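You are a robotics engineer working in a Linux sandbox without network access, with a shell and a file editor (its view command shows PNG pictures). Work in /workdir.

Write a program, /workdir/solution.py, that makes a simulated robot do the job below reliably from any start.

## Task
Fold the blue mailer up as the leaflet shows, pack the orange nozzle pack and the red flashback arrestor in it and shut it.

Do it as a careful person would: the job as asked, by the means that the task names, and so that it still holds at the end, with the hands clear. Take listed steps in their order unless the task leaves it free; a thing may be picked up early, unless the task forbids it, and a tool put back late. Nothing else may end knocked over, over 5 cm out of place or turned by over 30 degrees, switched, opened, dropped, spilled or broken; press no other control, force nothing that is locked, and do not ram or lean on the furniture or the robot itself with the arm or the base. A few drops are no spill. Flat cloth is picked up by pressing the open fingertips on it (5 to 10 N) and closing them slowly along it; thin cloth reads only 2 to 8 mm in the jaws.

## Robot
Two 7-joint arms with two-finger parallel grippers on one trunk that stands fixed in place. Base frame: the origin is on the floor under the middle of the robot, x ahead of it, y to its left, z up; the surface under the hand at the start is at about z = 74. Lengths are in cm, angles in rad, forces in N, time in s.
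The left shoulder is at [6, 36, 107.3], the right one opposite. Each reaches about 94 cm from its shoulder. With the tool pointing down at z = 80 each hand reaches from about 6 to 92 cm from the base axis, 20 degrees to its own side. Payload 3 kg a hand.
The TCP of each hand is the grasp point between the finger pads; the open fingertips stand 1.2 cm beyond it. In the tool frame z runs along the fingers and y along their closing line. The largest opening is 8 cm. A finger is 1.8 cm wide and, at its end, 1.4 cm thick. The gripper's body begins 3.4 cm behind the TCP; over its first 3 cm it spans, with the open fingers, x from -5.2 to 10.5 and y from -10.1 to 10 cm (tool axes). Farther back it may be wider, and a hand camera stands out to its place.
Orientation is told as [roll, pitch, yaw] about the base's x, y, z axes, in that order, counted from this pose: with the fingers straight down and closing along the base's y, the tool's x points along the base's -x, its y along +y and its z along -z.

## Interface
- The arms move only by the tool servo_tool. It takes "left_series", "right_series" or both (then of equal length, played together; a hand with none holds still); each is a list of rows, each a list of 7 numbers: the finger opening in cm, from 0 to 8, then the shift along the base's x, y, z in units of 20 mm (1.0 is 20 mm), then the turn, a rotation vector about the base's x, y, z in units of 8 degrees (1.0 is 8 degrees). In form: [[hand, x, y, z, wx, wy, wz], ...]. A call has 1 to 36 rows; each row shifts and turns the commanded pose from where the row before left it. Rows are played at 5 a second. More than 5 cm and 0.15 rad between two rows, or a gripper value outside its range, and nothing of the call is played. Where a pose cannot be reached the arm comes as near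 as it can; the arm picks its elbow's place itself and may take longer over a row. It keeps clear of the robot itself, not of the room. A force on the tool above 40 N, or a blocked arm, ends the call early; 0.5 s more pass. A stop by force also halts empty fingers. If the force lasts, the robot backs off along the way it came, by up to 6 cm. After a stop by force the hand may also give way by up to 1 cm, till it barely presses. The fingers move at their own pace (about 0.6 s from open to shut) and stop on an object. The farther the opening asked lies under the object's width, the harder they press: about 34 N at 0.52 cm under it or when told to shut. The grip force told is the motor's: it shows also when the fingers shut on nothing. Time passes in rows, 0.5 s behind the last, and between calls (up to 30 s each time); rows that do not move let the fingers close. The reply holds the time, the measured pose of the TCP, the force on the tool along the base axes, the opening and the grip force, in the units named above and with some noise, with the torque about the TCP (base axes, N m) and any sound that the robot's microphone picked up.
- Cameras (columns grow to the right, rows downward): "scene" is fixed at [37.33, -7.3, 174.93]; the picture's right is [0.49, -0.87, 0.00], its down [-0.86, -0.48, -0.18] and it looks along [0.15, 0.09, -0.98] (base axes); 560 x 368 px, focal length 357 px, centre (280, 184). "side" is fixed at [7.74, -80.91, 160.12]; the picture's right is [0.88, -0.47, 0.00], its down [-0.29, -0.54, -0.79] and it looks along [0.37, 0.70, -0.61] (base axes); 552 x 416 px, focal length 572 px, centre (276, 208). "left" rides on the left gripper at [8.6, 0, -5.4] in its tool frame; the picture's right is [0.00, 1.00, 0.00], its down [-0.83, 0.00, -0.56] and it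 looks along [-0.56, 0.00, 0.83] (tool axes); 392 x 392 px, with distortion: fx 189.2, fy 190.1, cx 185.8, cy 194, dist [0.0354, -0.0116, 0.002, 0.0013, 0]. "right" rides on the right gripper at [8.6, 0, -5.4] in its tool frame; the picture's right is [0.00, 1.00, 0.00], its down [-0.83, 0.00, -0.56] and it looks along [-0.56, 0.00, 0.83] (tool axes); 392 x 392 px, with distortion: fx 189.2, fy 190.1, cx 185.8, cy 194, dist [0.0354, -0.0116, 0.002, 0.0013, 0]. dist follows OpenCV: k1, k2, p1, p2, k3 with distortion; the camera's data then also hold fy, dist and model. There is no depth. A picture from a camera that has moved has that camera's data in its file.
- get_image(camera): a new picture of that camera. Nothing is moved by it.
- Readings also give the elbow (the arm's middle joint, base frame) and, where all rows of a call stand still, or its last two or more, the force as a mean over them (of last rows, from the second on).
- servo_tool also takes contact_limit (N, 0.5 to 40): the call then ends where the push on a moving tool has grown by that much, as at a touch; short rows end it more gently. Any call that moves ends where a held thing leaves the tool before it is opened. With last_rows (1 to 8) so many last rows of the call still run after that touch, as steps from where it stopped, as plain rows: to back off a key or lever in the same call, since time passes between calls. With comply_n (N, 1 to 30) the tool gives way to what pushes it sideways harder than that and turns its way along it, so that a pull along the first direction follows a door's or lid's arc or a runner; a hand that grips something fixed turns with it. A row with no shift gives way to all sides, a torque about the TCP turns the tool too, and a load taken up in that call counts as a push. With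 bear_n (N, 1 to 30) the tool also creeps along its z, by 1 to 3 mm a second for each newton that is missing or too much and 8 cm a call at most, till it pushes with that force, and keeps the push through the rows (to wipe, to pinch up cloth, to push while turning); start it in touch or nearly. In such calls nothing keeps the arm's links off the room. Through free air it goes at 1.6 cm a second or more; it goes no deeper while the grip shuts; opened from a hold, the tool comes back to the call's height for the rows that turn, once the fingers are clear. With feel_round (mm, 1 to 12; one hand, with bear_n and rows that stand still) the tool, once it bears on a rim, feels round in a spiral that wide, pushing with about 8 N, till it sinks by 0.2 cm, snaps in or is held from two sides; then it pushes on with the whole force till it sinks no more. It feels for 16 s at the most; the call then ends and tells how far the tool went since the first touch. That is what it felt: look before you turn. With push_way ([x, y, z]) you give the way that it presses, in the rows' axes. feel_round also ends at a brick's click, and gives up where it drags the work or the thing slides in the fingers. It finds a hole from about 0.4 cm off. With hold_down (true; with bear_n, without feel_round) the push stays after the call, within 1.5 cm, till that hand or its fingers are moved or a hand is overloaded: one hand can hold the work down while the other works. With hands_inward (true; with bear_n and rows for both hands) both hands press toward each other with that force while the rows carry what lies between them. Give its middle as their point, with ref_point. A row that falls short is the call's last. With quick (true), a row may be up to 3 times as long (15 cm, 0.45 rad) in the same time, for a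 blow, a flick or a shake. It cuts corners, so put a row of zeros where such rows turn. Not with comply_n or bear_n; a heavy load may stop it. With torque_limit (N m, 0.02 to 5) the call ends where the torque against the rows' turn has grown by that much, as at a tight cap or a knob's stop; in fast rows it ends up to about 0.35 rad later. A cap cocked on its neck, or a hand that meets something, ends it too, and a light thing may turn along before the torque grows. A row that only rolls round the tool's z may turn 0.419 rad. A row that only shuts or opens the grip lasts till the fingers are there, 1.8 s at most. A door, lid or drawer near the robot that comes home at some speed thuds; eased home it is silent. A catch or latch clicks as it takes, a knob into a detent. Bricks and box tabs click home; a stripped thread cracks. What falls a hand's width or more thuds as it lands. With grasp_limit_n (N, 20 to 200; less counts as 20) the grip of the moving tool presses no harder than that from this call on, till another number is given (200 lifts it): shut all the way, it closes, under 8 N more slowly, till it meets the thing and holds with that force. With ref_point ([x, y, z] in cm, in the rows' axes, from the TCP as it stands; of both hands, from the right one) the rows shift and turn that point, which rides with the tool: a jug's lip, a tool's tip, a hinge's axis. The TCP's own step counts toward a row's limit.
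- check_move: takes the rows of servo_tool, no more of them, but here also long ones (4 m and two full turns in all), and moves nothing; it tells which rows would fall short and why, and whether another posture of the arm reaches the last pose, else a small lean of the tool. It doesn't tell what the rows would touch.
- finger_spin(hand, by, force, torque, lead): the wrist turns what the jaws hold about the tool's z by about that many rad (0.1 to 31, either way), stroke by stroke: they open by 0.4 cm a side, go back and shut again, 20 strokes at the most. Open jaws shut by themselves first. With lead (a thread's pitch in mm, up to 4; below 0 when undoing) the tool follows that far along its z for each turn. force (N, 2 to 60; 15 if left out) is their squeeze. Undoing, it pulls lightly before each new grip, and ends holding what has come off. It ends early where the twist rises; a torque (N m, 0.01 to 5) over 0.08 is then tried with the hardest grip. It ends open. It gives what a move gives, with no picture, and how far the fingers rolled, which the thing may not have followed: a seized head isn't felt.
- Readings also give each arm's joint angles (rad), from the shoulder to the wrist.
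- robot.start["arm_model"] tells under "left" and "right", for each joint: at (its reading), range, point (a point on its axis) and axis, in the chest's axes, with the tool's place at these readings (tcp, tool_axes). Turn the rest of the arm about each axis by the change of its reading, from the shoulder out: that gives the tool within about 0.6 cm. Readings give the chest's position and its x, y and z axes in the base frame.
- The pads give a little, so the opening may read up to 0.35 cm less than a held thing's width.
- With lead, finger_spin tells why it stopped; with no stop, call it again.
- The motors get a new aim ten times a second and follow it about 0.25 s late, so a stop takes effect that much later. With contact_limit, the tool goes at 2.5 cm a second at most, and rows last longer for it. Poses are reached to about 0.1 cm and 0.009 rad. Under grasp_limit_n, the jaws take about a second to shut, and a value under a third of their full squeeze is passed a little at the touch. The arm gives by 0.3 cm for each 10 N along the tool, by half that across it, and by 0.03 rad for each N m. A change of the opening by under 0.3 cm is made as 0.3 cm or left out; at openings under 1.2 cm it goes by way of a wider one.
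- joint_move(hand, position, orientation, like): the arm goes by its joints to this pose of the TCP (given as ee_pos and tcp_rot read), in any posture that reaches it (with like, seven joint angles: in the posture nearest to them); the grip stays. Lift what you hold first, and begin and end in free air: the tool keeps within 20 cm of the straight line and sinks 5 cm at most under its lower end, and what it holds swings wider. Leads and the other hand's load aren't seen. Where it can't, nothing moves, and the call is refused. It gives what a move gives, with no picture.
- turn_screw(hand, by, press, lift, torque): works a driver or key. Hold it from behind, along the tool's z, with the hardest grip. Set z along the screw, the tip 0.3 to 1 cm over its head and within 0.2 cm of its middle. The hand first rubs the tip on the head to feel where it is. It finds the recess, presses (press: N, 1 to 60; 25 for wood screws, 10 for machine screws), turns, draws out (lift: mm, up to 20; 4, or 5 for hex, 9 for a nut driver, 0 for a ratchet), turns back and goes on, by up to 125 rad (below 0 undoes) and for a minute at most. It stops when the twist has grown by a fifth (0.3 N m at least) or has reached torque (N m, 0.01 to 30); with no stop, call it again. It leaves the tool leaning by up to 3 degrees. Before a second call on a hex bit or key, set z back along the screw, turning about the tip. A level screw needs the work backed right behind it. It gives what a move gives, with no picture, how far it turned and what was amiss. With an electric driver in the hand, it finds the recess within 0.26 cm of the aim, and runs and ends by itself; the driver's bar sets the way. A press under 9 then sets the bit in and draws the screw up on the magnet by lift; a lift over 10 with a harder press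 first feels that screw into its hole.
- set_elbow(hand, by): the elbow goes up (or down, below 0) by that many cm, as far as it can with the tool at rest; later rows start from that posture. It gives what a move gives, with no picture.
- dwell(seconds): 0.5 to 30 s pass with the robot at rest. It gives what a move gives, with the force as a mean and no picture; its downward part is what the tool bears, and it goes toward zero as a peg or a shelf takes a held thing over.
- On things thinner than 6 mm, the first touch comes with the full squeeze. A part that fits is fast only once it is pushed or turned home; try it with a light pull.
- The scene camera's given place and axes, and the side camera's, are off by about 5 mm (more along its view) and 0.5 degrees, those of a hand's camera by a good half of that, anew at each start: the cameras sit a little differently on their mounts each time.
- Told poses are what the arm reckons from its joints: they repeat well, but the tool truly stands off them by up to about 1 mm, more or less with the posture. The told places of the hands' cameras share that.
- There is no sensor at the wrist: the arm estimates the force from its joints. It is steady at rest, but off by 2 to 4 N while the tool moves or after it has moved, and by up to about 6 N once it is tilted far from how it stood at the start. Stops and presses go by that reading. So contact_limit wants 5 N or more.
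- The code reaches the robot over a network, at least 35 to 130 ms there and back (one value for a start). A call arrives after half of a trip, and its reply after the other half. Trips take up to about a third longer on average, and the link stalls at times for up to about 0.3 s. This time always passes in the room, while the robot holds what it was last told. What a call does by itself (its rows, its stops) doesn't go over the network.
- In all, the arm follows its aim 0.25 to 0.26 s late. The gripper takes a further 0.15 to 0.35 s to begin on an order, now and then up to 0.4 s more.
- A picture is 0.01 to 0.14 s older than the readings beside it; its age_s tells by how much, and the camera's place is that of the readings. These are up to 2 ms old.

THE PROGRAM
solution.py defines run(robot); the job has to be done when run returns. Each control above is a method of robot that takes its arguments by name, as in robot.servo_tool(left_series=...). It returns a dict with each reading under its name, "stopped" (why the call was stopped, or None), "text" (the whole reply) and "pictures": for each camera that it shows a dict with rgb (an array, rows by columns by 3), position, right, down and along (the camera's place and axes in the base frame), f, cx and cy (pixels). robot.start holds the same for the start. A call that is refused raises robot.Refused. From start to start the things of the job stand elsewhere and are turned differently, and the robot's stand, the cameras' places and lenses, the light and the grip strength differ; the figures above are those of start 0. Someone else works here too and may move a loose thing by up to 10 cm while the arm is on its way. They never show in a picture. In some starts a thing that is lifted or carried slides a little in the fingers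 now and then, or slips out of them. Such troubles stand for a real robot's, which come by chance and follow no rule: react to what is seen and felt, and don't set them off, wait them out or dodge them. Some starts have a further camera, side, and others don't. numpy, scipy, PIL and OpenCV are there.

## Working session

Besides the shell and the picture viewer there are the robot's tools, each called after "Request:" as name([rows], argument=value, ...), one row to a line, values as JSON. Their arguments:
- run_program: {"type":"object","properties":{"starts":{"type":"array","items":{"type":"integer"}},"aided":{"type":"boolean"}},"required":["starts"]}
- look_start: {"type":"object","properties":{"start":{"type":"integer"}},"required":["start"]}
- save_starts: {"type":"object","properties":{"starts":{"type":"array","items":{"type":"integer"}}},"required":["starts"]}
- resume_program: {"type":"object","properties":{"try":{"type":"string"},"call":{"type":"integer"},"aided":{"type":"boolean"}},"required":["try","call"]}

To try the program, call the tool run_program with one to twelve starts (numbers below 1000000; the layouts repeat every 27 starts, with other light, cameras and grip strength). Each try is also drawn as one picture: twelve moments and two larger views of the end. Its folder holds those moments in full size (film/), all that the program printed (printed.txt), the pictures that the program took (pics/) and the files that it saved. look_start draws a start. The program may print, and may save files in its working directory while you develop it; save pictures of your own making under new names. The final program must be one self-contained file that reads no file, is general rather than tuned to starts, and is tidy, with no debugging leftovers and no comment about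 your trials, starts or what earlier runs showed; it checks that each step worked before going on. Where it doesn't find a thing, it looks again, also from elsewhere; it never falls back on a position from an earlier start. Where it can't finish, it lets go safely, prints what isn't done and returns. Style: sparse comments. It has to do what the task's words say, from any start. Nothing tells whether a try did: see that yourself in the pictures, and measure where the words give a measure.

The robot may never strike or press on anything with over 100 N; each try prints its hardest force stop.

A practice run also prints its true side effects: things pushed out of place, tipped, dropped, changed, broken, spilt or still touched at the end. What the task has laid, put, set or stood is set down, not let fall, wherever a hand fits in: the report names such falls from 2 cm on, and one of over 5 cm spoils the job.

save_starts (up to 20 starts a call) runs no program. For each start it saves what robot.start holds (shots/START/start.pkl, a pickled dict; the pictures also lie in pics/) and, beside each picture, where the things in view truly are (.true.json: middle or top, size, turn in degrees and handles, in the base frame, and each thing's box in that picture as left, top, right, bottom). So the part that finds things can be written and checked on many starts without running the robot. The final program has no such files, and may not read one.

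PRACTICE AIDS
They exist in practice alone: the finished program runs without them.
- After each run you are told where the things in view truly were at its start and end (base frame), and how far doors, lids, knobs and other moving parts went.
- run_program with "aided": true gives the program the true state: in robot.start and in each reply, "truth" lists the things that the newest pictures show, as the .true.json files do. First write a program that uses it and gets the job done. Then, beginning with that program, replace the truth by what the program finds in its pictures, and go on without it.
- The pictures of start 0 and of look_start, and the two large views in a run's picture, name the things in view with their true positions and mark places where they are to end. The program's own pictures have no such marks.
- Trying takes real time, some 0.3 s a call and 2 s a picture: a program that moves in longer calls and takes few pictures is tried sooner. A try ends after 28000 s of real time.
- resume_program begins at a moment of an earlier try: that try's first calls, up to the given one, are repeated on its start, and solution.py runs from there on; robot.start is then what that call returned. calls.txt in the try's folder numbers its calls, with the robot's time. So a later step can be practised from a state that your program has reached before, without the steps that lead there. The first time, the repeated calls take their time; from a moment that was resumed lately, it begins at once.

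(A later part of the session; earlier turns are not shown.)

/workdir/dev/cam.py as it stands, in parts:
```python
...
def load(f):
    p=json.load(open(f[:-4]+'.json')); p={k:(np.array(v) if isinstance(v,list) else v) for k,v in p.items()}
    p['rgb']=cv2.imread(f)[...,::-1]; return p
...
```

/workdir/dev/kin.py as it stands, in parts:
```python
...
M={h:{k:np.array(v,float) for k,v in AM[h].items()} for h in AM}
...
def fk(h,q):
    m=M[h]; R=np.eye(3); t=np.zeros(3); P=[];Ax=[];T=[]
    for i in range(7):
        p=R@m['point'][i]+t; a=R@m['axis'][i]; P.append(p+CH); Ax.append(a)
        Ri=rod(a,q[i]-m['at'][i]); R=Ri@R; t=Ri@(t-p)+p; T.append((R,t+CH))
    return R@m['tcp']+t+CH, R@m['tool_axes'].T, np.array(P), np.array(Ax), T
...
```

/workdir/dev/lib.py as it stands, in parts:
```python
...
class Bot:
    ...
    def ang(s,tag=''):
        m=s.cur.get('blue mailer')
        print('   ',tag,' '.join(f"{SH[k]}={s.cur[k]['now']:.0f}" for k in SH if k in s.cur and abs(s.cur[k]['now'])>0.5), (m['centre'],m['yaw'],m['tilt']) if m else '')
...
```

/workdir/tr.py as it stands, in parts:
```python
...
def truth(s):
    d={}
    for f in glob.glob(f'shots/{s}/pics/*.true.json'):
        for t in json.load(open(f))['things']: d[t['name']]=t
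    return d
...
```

Request:
run_program(starts=[0], aided=true)

```text
start 0: the program ran to its end; ended at 50 s after 25 calls; force stops 2, the hardest at 40 N; side effects: mailer lid is still touched; picture: runs/012_start0/film.png
truly, at the start (base frame, cm): blue mailer middle [47.5, 8.0, 74.1], turned -90.0 degrees; orange nozzle pack middle [52.2, 41.3, 74.9], turned 89.0 degrees; blue mailer inside top [47.9, 8.0, 74.3], turned -90.0 degrees; red flashback arrestor middle [57.6, -24.7, 75.0], turned -64.0 degrees; blue mailer left inner wall middle [47.5, 27.9, 74.1], turned to 0.0 degrees (shut 90.0, open 0.0); blue mailer left wall top middle [47.5, 24.5, 74.1], turned to 0.0 degrees (shut 90.0, open 0.0); blue mailer right wall top middle [47.5, -8.5, 74.1], turned to 0.0 degrees (shut 90.0, open 0.0); blue mailer right outer wall middle [47.5, -5.0, 74.1], turned to 0.0 degrees (shut 90.0, open 0.0); blue mailer right inner wall middle [47.5, -11.9, 74.1], turned to 0.0 degrees (shut 90.0, open 0.0); blue mailer left outer wall middle [47.5, 21.0, 74.1], turned to 0.0 degrees (shut 90.0, open 0.0); blue mailer left front ear middle [38.3, 20.3, 74.1], turned to -0.0 degrees (shut 90.0, open 0.0); blue mailer right back ear middle [56.7, -4.2, 74.1], turned to 0.0 degrees (shut 90.0, open 0.0); blue mailer right front ear middle [38.3, -4.2, 74.1], turned to -0.0 degrees (shut 90.0, open 0.0); blue mailer left back ear middle [56.7, 20.3, 74.1], turned to 0.0 degrees (shut 90.0, open 0.0); blue mailer back wall middle [56.8, 8.0, 74.1], turned to -0.0 degrees (shut 90.0, open 0.0); blue mailer front wall middle [38.2, 8.0, 74.1], turned to 0.0 degrees (shut 90.0, open 0.0)
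truly, at the end (base frame, cm): blue mailer middle [47.8, 8.3, 74.2], turned -91.0 degrees; orange nozzle pack middle [52.2, 41.3, 74.9], turned 89.0 degrees; blue mailer inside top [48.2, 8.3, 74.3], turned -91.0 degrees; red flashback arrestor middle [57.6, -24.7, 75.0], turned -64.0 degrees; blue mailer lid middle [66.3, 8.1, 74.1], turned to 0.0 degrees (shut 90.0, open 0.0); blue mailer back wall middle [57.2, 8.2, 74.1], turned to 0.1 degrees (shut 90.0, open 0.0); blue mailer left lid wing middle [66.5, 19.1, 74.2], turned to 0.1 degrees (shut 90.0, open 0.0); blue mailer front wall middle [38.6, 8.4, 74.2], turned to -0.2 degrees (shut 90.0, open 0.0); blue mailer left back ear middle [57.1, 20.4, 74.2], turned to 0.1 degrees (shut 90.0, open 0.0); blue mailer right front ear middle [38.5, -3.8, 74.2], turned to 0.1 degrees (shut 90.0, open 0.0); blue mailer tuck flap middle [75.1, 8.0, 74.2], turned to 0.0 degrees (shut 90.0, open 0.0); blue mailer right lid wing middle [66.2, -2.9, 74.5], turned to 9.3 degrees (shut 90.0, open 0.0); blue mailer right back ear middle [56.9, -4.0, 74.2], turned to 0.0 degrees (shut 90.0, open 0.0); blue mailer left outer wall middle [48.0, 21.3, 74.2], turned to -0.0 degrees (shut 90.0, open 0.0); blue mailer right outer wall middle [47.7, -4.7, 74.2], turned to -0.0 degrees (shut 90.0, open 0.0); blue mailer left front ear middle [38.8, 20.7, 74.2], turned to 0.0 degrees (shut 90.0, open 0.0)
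truly, parts that move: blue mailer left inner wall turns from 90 (shut) to 0 (open) degrees: 0 at the start, 0 to 0 on the way, -0 at the end; blue mailer left wall top turns from 90 (shut) to 0 (open) degrees: 0 at the start, 0 to 0 on the way, -0 at the end; blue mailer right wall top turns from 90 (shut) to 0 (open) degrees: 0 at the start, 0 to 0.7 on the way, 0.7 at the end; blue mailer right outer wall turns from 90 (shut) to 0 (open) degrees: 0 at the start, 0 to 0.4 on the way, -0 at the end; blue mailer right inner wall turns from 90 (shut) to 0 (open) degrees: 0 at the start, 0 to 0.8 on the way, 0.8 at the end; blue mailer left outer wall turns from 90 (shut) to 0 (open) degrees: 0 at the start, 0 to 0 on the way, -0 at the end; blue mailer left front ear turns from 90 (shut) to 0 (open) degrees: -0 at the start, -0 to -0 on the way, 0 at the end; blue mailer right back ear turns from 90 (shut) to 0 (open) degrees: 0 at the start, 0 to 0 on the way, 0 at the end
[5] side t=9.3 | l p[0.02 4.03 1.53] e[0.02 0.03 0.51] F[-4.91  1.04 13.99] g7.98 | r p[ -0.03 -19.56   1.51] e[-0.03 -0.01  0.05] F[ 0.3  -0.05 -0.26] g8.01
[6] push t=11.3 | l p[0.04 4.04 1.53] e[0.04 0.04 0.51] F[-4.27  1.73 13.8 ] g7.98 | r p[  0.01 -18.85   1.52] e[ 0.01 -0.3   0.06] F[-0.29 -7.07  1.49] g8.01
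      ([47.5, 8.0, 74.1], -90.0, 0)
[7] up t=12.7 | l p[0.08 4.07 1.52] e[0.08 0.07 0.5 ] F[-3.2  1.7 13.1] g7.98 | r p[ -0.01 -18.02   3.97] e[-0.01 -0.05  0.11] F[-0.8  0.2 -0.7] g8.01
     rT=1 rI=1 ([47.5, 8.2, 74.1], -90.0, 0)
[8] stay t=14.5 | r p[  0.   -18.03   3.97] e[ 0.   -0.06  0.11] F[-0.78  0.28 -0.59] g8.01
     rT=1 rI=1 ([47.5, 8.2, 74.1], -90.0, 0)
    rel rT=1 rI=1 ([47.5, 8.2, 74.1], -90.0, 0)
[13] wing t=23.5 | l p[14.1   5.93  1.5 ] e[ 0.1  -0.07  0.48] F[-4.57  1.09 12.11] g8.01 | r p[ 19.5  -16.26   1.29] e[ 0.   -0.03  0.07] F[-0.37  0.25 -0.11] g0.0
[14] push t=25.5 | l p[14.11  5.94  1.5 ] e[ 0.11 -0.06  0.48] F[-4.33  1.31 11.99] g8.01 | r p[ 19.57 -15.48   1.27] e[ 0.07 -0.15  0.05] F[ 0.02 -1.57 -0.73] g0.0
     rT=1 ([47.6, 8.1, 74.2], -90.0, 0)
[15] up t=26.9 | l p[14.13  5.97  1.5 ] e[ 0.13 -0.03  0.48] F[-4.2  2.6 11.8] g8.01 | r p[ 19.64 -14.79   3.78] e[ 0.14 -0.37  0.16] F[ 0.9 -6.4  0.5] g0.0
     rT=1 rW=28 ([47.6, 8.1, 74.2], -90.0, 0)
[16] stay t=28.7 | r p[ 19.64 -14.78   3.79] e[ 0.14 -0.36  0.17] F[ 0.96 -6.46  0.46] g0.0
     rT=1 rW=28 ([47.6, 8.1, 74.2], -90.0, 0)
    rel rT=1 rI=1 rW=9 ([47.6, 8.1, 74.2], -90.0, 0)
  STOP stopped in row 9 (right hand): the force on the tool passed its limit at 40 N (the reading
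  STOP stopped in row 19 (left hand): the force on the tool passed its limit at 40 N (the reading
[21] front t=42.6 | l p[14.63  2.36  1.89] e[ 0.    0.19 -0.09] F[-1.34 -0.33  1.19] g7.98 | r p[-13.64  -3.98   1.49] e[ 0.31 -0.98  0.27] F[ 3.45 -6.48 22.85] g0.03
[22] push t=44.9 | l p[14.64  2.36  1.9 ] e[ 0.01  0.19 -0.08] F[-0.01 -0.07  0.77] g8.01 | r p[-13.15  -3.79   1.51] e[-0.4  -0.79  0.29] F[-11.63  -2.52  24.64] g0.03
     rT=1 rW=9 ([47.6, 8.4, 74.2], -91.0, 0)
[23] up t=46.3 | l p[14.67  2.37  1.88] e[ 0.04  0.2  -0.1 ] F[-0.3  0.6  1.6] g8.01 | r p[-11.94  -4.06   2.97] e[-0.03 -1.06 -0.65] F[ 0.8 -0.9 -1.2] g0.0
     rT=1 rW=9 ([47.8, 8.3, 74.2], -91.0, 0)
[24] stay t=48.1 | r p[-11.93  -4.05   2.98] e[-0.02 -1.05 -0.64] F[ 0.76 -0.85 -1.24] g0.0
     rT=1 rW=9 ([47.8, 8.3, 74.2], -91.0, 0)
    rel rW=9 ([47.8, 8.3, 74.2], -91.0, 0)
```

```bash
cd /workdir; cat > dev/geo.py <<'E'
"""Convex-part model of arms and mailer, distances (MuJoCo as a geometry engine) and a small renderer."""
import numpy as np, cv2, mujoco
from scipy.spatial import ConvexHull
from scipy.spatial.transform import Rotation as Rot
from kin import fk, M, ik
D=np.pi/180
def box(x,y,z): return np.array([[a,b,c] for a in x for b in y for c in z],float)
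def cyl(a,b,r,r2=None,n=12):
    a=np.array(a,float);b=np.array(b,float);d=(b-a)/np.linalg.norm(b-a);u=np.cross(d,[.3,.5,.81]);u/=np.linalg.norm(u);v=np.cross(d,u)
    c=np.array([np.cos(t)*u+np.sin(t)*v for t in np.arange(n)*2*np.pi/n]); return np.vstack([a+r*c,b+(r2 or r)*c])
cu,cv_=np.array([.83,0,.56]),np.array([.56,0,-.83])
HAND={'body':np.vstack([box((-1.3,1.3),(-9.5,9.5),[-3.45]),box((-1.9,1.9),(-6,6),[-3.45]),box((-1.8,1.8),(-10.1,10.1),[-4.4,-9]),box((-3.1,3.1),(-3,3),[-9,-10])]),
 'blk':box((-5.25,-2.4),(-1.7,1.7),(-4.6,-10)),
 'cam':np.array([np.array([8.55,y,-5.35])+a*cu+b*cv_ for y in(-1.5,1.5) for a in(-1.15,1.15) for b in (0,2.9)]),
 'rod':cyl((9.4,0,-6.7),(2,0,-10.5),0.6,n=6),
 'l7':cyl((0,0,-10),(0,0,-15.6),4.4),'wing':np.vstack([box([0],(-4,4),(-10.6,-14.8)),box([-8.9],(-2.7,2.7),(-11,-14.3))]),
 'plug':box((-1,1),(-9.5,9.5),(-9,-11.5))}
def finger(s): return {'tip':box((-.9,.9),(0,s*1.43),(-.65,1.22)),'shank':np.vstack([box((-.9,.9),(s*.7,s*1.43),[-.6]),box((-1,1),(s*1.3,s*2.65),(-2.3,-3.5))])}
def arm_parts(h):
    q=M[h]['at']; p,R,P,Ax,T=fk(h,q); w=P[4]; a6=Ax[5]*np.sign(Ax[5][1])*(1 if h=='right' else -1); z=R[:,2]
    d=Ax[4]*np.sign(Ax[4]@(w-P[3])); j7=p-20.7*z
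    parts={'l6a':(5,cyl(p-15.6*z,p-28.8*z,4.4)),'l6b':(5,np.vstack([cyl(w-5.4*a6,w+3.6*a6,4.9),cyl(j7+3*z,j7-3*z,4.2)])),
      'l5w':(4,np.vstack([cyl(w+3.6*a6,w+10.5*a6,5.2),cyl(w+10.5*a6,w+13*a6,5.2,3.5)])),'l5f':(4,np.vstack([cyl(w+5.5*a6,w+11.5*a6,4),cyl(w-24*d+2*a6,w-22*d+2*a6,5)])),
      'l5u':(4,cyl(w-38*d,w-22*d,6)),'elb':(3,cyl(P[3]-11*Ax[3],P[3]+11*Ax[3],6)),'up':(2,cyl(P[1],P[2],6.5))}
    out={}
    for k,(i,V) in parts.items(): Ri,ti=T[i]; out[k]=(i,(V-ti)@Ri)
    return out
ARM={h:arm_parts(h) for h in M}
def slab(poly): return np.array([[x,y,z] for x,y in poly for z in(-.15,.15)])
def mir(poly,s): return [(x,s*y) for x,y in poly]
rectp=lambda x0,x1,y0,y1:[(x0,y0),(x1,y0),(x1,y1),(x0,y1)]
# name: parent, pivot, axis, outline
PAN={'floor':(None,None,None,rectp(-6.15,6.15,-9.8,9.8)),'F':('floor',(-6.15,0),(0,1),rectp(-12.45,-6.15,-9.5,9.5)),'B':('floor',(6.15,0),(0,-1),rectp(6.15,12.45,-9.5,9.5)),
 'Lid':('B',(12.45,0),(0,-1),rectp(12.45,24.35,-8.7,8.7)),'T':('Lid',(24.35,0),(0,-1),[(24.35,-8.4),(28.5,-8.2),(30.05,-6.9),(30.05,6.9),(28.5,8.2),(24.35,8.4)])}
for c,s in (('l',1),('r',-1)):
    ear=[(6.45,9.5),(6.45,14.7),(6.9,15.25),(10.7,15.25),(12.15,12.6),(12.25,9.5)]
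    PAN[c+'Fe']=('F',(0,s*9.5),(s,0),mir([(-x,y) for x,y in ear],s)); PAN[c+'Be']=('B',(0,s*9.5),(s,0),mir(ear,s))
    PAN[c+'O']=('floor',(0,s*9.8),(s,0),mir(rectp(-6.15,6.15,9.8,16.1),s)); PAN[c+'T']=(c+'O',(0,s*16.1),(s,0),mir(rectp(-5.8,5.8,16.1,16.8),s))
    PAN[c+'I']=(c+'T',(0,s*16.8),(s,0),mir([(-5.8,16.8),(5.8,16.8),(5.65,23),(-5.65,23)],s))
    PAN[c+'W']=('Lid',(0,s*8.7),(s,0),mir([(12.6,8.7),(13.1,10.2),(14.8,12.2),(17.4,14.1),(21.9,14.2),(23.7,8.7)],s))
def panel_frames(O,yaw,ang):
    out={'floor':(Rot.from_euler('z',yaw*D).as_matrix(),np.array([O[0],O[1],74.15]))}
    for k,(par,pv,ax,_) in PAN.items():
        if par is None: continue
        R,t=out[par]; Q=Rot.from_rotvec(np.r_[ax,0]*ang.get(k,0)*D).as_matrix(); pv=np.r_[pv,0]
        out[k]=(R@Q,t+R@(pv-Q@pv))
    return out
V={}
for h in M:
    for k,v in HAND.items(): V[h[0]+'.'+k]=v
    for s,c in ((1,'+'),(-1,'-')):
        for k,v in finger(s).items(): V[h[0]+'.'+k+c]=v
    for k,(i,v) in ARM[h].items(): V[h[0]+'.'+k]=v
for k in PAN: V[k]=slab(PAN[k][3])
V['table']=box((-18.3,52),(-60,60),(-4,-.15)); V['leaflet']=np.array([[34,y,-.15] for y in(-22,22)]+[[46,y,z] for y in(-22,22) for z in(-.15,27)])
V['plate']=box((-20,17),(-50,50),(70,74))
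NAMES=list(V); IDX={k:i for i,k in enumerate(NAMES)}
xml='<mujoco><asset>'+''.join(f'<mesh name="m{i}" vertex="{" ".join("%.5f"%x for x in (V[k]/100).ravel())}"/>' for i,k in enumerate(NAMES))+'</asset><worldbody>'+''.join(f'<body mocap="true"><geom type="mesh" mesh="m{i}"/></body>' for i in range(len(NAMES)))+'</worldbody></mujoco>'
m=mujoco.MjModel.from_xml_string(xml); d=mujoco.MjData(m)
def frames(q,g,O,yaw,ang,O0=None):
    F=panel_frames(O,yaw,ang); O0=O if O0 is None else O0
    F['table']=F['leaflet']=(np.eye(3),np.array([O0[0],O0[1],74.15])); F['plate']=(np.eye(3),np.zeros(3))
    for h in q:
        p,R,P,Ax,T=fk(h,q[h])
        for k in HAND: F[h[0]+'.'+k]=(R,p)
        for s,c in ((1,'+'),(-1,'-')):
            for k in('tip','shank'): F[h[0]+'.'+k+c]=(R,p+R[:,1]*s*g[h]/2)
        for k,(i,v) in ARM[h].items(): F[h[0]+'.'+k]=T[i]
    return F
def setf(F):
    for k,(R,t) in F.items():
        d.mocap_pos[IDX[k]]=t/100; mujoco.mju_mat2Quat(d.mocap_quat[IDX[k]],np.ascontiguousarray(R).ravel())
    mujoco.mj_kinematics(m,d)
L=[k for k in NAMES if k[:2]=='l.']; Rr=[k for k in NAMES if k[:2]=='r.']; CARD=list(PAN)
def dists(As,Bs,mx=4):
    ia=[IDX[a] for a in As]; ib=[IDX[b] for b in Bs]
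    gap=np.linalg.norm(d.geom_xpos[ia][:,None]-d.geom_xpos[ib][None],axis=2)-m.geom_rbound[ia][:,None]-m.geom_rbound[ib][None]
    out=[]
    for i,j in zip(*np.nonzero(gap<mx/100)):
        x=mujoco.mj_geomDistance(m,d,ia[i],ib[j],mx/100,None)*100
        if x<mx-1e-6: out.append((round(x,2),As[i],Bs[j]))
    return sorted(out)
HULL={k:ConvexHull(v) for k,v in V.items()}
def render(F,eye,at,f=900,size=(520,440),skip=('plate',),cam=None,ortho=None):
    if cam is None:
        eye=np.array(eye,float); al=at-eye; al/=np.linalg.norm(al); ri=np.cross(al,[0,0,1.]) if abs(al[2])<.999 else np.array([0,-1.,0]); ri/=np.linalg.norm(ri); dn=np.cross(al,ri); cx,cy=size[0]/2,size[1]/2
    else: eye,al,ri,dn,f,cx,cy=[cam[k] for k in('position','along','right','down','f','cx','cy')]; size=cam['rgb'].shape[1::-1]
    W,H=size; zb=np.zeros((H,W)); im=np.full((H,W,3),255,np.uint8); idb=np.zeros((H,W),int); C=np.array([ri,dn,al])
    for n,(k,(R,t)) in enumerate(F.items()):
        if k in skip or k[2:] in skip: continue
        X=(V[k]@R.T+t-eye)@C.T; col=np.array((200,130,60) if k in PAN else (120,160,200) if k=='table' else (170,230,170) if k[:2]=='l.' else (180,180,245) if k[:2]=='r.' else (220,220,220))
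        if 'tip' in k: col=col*.55
        for tri,eq in zip(HULL[k].simplices,HULL[k].equations):
            nn=C@R@eq[:3]; P=X[tri]
            if nn@P[0]>0 or P[:,2].min()<1: continue
            u=P[:,:2]/P[:,2:]*f+[cx,cy]; x0,y0=np.maximum(np.floor(u.min(0)).astype(int),0); x1,y1=np.minimum(np.ceil(u.max(0)).astype(int)+1,[W,H])
            if x1<=x0 or y1<=y0: continue
            mk=np.zeros((y1-y0,x1-x0),np.uint8); cv2.fillConvexPoly(mk,np.round((u-[x0,y0])*16).astype(np.int32),1,shift=4)
            yy,xx=np.nonzero(mk); yy+=y0; xx+=x0; iz=(nn[0]*(xx-cx)/f+nn[1]*(yy-cy)/f+nn[2])/(nn@P[0]); iz=np.clip(iz,1/P[:,2].max(),1/P[:,2].min()); ok=iz>zb[yy,xx]
            yy,xx=yy[ok],xx[ok]; zb[yy,xx]=iz[ok]; im[yy,xx]=col*(.6+.4*abs(nn@np.array([.3,.5,.81]))); idb[yy,xx]=n+1
    e=(idb!=np.roll(idb,1,0))|(idb!=np.roll(idb,1,1)); im[e]=40
    return im,e
E
cat > dev/t.py <<'E'
import sys; sys.path.insert(0,'/workdir'); sys.path.insert(0,'/workdir/dev')
from geo import *; import pickle; from tr import truth
ims=[]
for s,c in ((0,'side'),(2,'scene'),(8,'side'),(9,'scene')):
    st=pickle.load(open(f'/workdir/shots/{s}/start.pkl','rb')); O=truth(s)['blue mailer']['centre']
    F=frames({h:st[h+'_joint angles'] for h in M},{'left':8,'right':8},O,0,{})
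    cam=st['pictures'][c]; im,e=render(F,None,None,cam=cam,skip=()); o=cam['rgb'][...,::-1].copy(); o[e]=(0,0,255)
    ims.append(cv2.resize(o,(760,540)))
cv2.imwrite('/workdir/viz/a.png',np.vstack([np.hstack(ims[:2]),np.hstack(ims[2:])]))
E
python3 dev/t.py
```

```text
(no output)
```

View /workdir/viz/a.png

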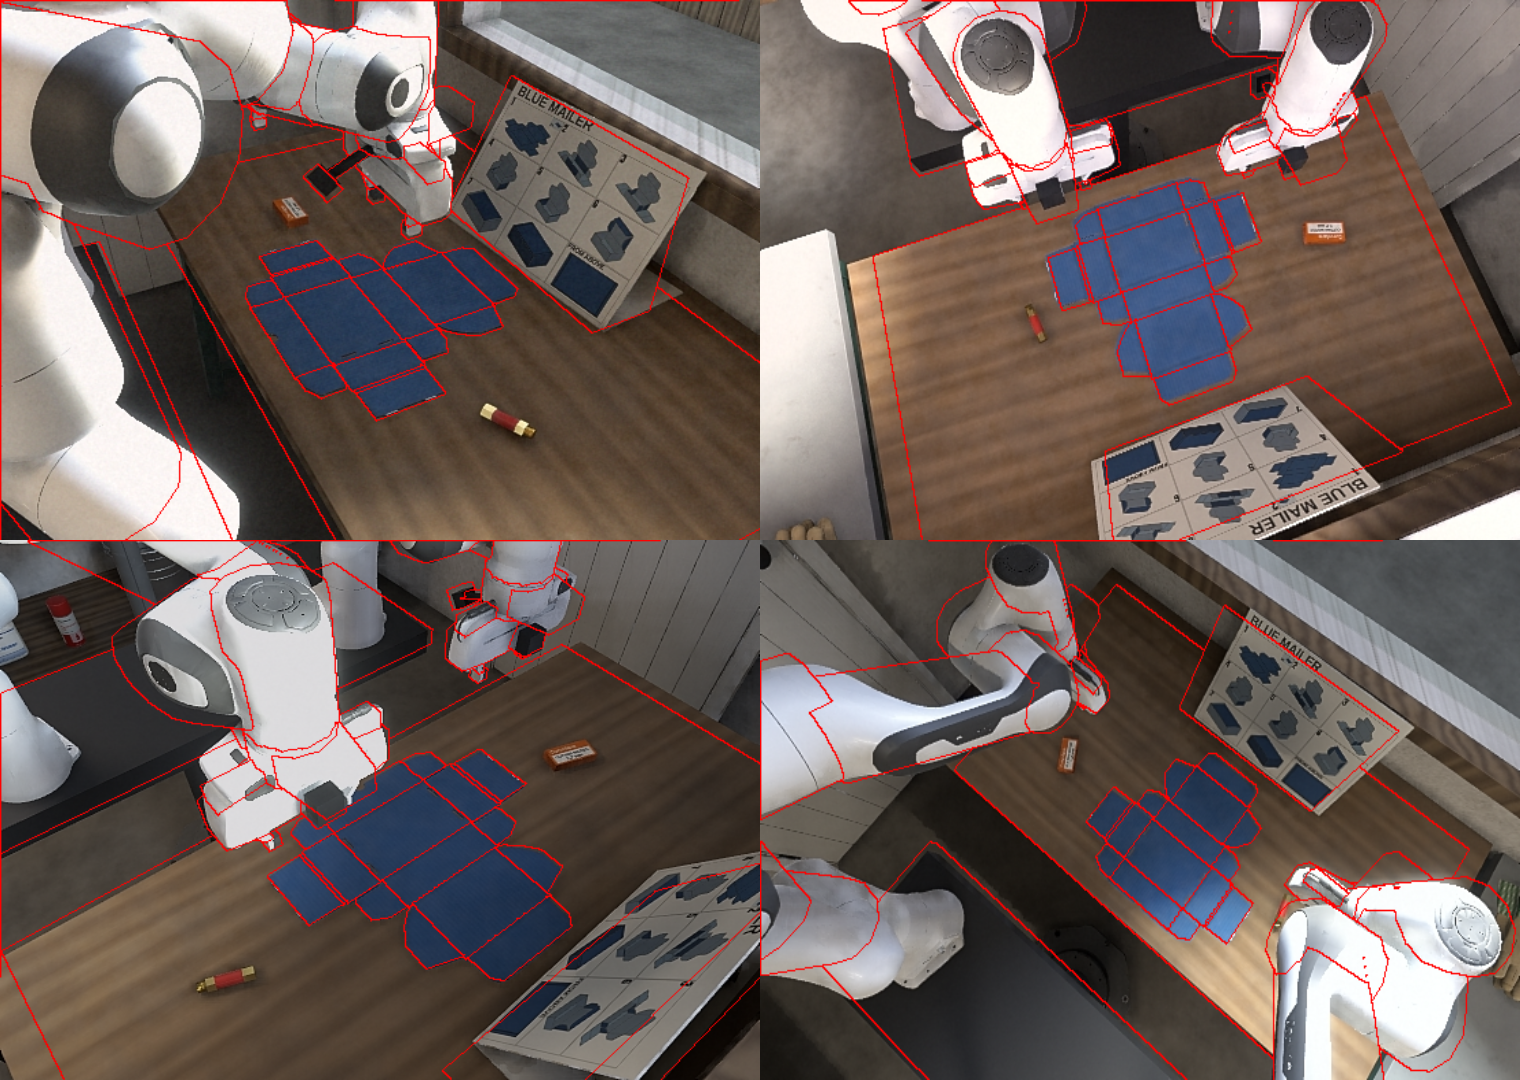

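```bash
cd /workdir; ls; ls dev runs; cat dev/lib.py; cat dev/mk.sh
```

```text
dev
pics
runs
shots
solution.py
start0
tr.py
viz
dev:
cam.py
e1.py
e2.py
e3.py
e4.py
e5.py
geo.py
kin.py
lib.py
mk.sh
t.py
v.py

runs:
003_start0
004_start0
005_start0
006_start7
007_start24
008_start0
009_start0
010_start0
011_start0
012_start0
import numpy as np, cv2, time
from scipy.spatial.transform import Rotation as Rot
np.set_printoptions(precision=2, suppress=True, linewidth=200)
R0=np.diag([-1.,1,-1])
D=np.pi/180
def rx(a): return Rot.from_rotvec([a*D,0,0]).as_matrix()
def ry(a): return Rot.from_rotvec([0,a*D,0]).as_matrix()
def rz(a): return Rot.from_rotvec([0,0,a*D]).as_matrix()
def A(*a): return np.array(a,float)
SH={'blue mailer front wall':'F','blue mailer back wall':'B','blue mailer lid':'Lid','blue mailer tuck flap':'T'}
for s,c in (('left','l'),('right','r')):
    SH.update({f'blue mailer {s} front ear':c+'Fe',f'blue mailer {s} back ear':c+'Be',f'blue mailer {s} outer wall':c+'O',f'blue mailer {s} wall top':c+'T',f'blue mailer {s} inner wall':c+'I',f'blue mailer {s} lid wing':c+'W'})
class Bot:
    quiet=False
    def __init__(s,robot):
        s.r=robot; s.last=robot.start; s.cmd={}; s.g={}; s.n=0
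        s.tr={}
        s.upd(robot.start)
        for h in ('left','right'):
            if h+'_ee_pos' in s.last: s.sync(h); s.g[h]=min(8,max(0,s.last[h+'_grip_width']))
    def upd(s,r):
        if 'left_ee_pos' in r: s.last=r
        s.cur={t['name']:t for t in r.get('truth',[])}
        s.tr.update(s.cur)
    def pose(s,h):
        return np.array(s.last[h+'_ee_pos']), Rot.from_euler('xyz',s.last[h+'_tcp_rot']).as_matrix()@R0
    def F(s,h): return np.array(s.last.get(h+'_mean force',s.last[h+'_wrist_force']))
    def sync(s,h): s.cmd[h]=s.pose(h)
    def call(s,name,**k):
        r=getattr(s.r,name)(**k); s.n+=1; s.upd(r); return r
    def pic(s,*cams):
        out={}; cur={}
        for c in cams:
            out[c]=s.call('get_image',camera=c)['pictures'][c]; cur.update(s.cur)
        s.cur=cur
        return out
    def jm(s,h,p,R,like=None):
        k={} if like is None else {'like':list(like)}
        s.call('joint_move',hand=h,position=[float(x) for x in p],orientation=[float(x) for x in Rot.from_matrix(R@R0).as_euler('xyz')],**k)
        s.cmd[h]=(np.array(p,float),R)
    def go(s,left=None,right=None,v=2.0,w=6.0,hold=0,**kw):
        """left/right: lists of (p,R,g) waypoints, played together."""
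        paths={h:(P if isinstance(P,list) else [P]) for h,P in (('left',left),('right',right)) if P is not None}
        n=max(len(P) for P in paths.values())
        rows={h:[] for h in paths}; poses={h:[] for h in paths}
        cur={h:(s.cmd[h][0],s.cmd[h][1],s.g[h]) for h in paths}
        for i in range(n):
            tg={}; m=1
            for h,P in paths.items():
                q=tuple(P[min(i,len(P)-1)])+(None,None)
                p=cur[h][0] if q[0] is None else np.array(q[0],float); R=cur[h][1] if q[1] is None else q[1]; g=cur[h][2] if q[2] is None else q[2]
                rv=Rot.from_matrix(R@cur[h][1].T).as_rotvec(); tg[h]=(p,R,g,rv)
                m=max(m,int(np.ceil(np.linalg.norm(p-cur[h][0])/v-1e-6)),int(np.ceil(np.linalg.norm(rv)/D/w-1e-6)))
            for h in paths:
                p,R,g,rv=tg[h]; p0,Rr,g0=cur[h]
                for j in range(m):
                    rows[h].append([float(g)]+[float(x) for x in (p-p0)/m/2]+[float(x) for x in rv/m/D/8])
                    poses[h].append((p0+(p-p0)*(j+1)/m,Rot.from_rotvec(rv*(j+1)/m).as_matrix()@Rr,g))
                cur[h]=(p,R,g)
        for h in paths:
            for j in range(hold): rows[h].append([float(cur[h][2])]+[0.]*6); poses[h].append(cur[h])
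        N=len(next(iter(rows.values())))
        for a in range(0,N,36):
            r=s.call('servo_tool',**{h+'_series':rows[h][a:a+36] for h in paths},**kw)
            for h in paths:
                q=poses[h][min(a+36,N)-1]; s.cmd[h]=q[:2]; s.g[h]=q[2]
            if r['stopped'] or 'bear_n' in kw:
                for h in paths: s.sync(h)
            if r['stopped']:
                s.quiet or print('  STOP',r['stopped'][:90]); return r['stopped']
            ex=[l for l in r['text'].split('\n') if not l.startswith(('left_','right_','clock','chest','left joints','right joints','stops so far'))]
            if ex: print('  NOTE',ex)
    def st(s,tag='',hands=('left','right')):
        o=f"[{s.n}] {tag} t={s.last['clock']}"
        for h in hands:
            o+=f" | {h[0]} p{s.pose(h)[0]-s.O} e{s.pose(h)[0]-s.cmd[h][0]} F{s.F(h)} g{s.last[h+'_grip_width']}"
        print(o)
    def ang(s,tag=''):
        m=s.cur.get('blue mailer')
        print('   ',tag,' '.join(f"{SH[k]}={s.cur[k]['now']:.0f}" for k in SH if k in s.cur and abs(s.cur[k]['now'])>0.5), (m['centre'],m['yaw'],m['tilt']) if m else '')
def tipz(R,g):
    """height of the TCP over the lowest fingertip corner"""
    pts=np.array([[x,y,1.22] for x in(-.9,.9) for y in (-g/2-1.43,g/2+1.43)])
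    return -(pts@R.T)[:,2].min()
#!/bin/sh
cat /workdir/dev/lib.py "$@" > /workdir/solution.py
```

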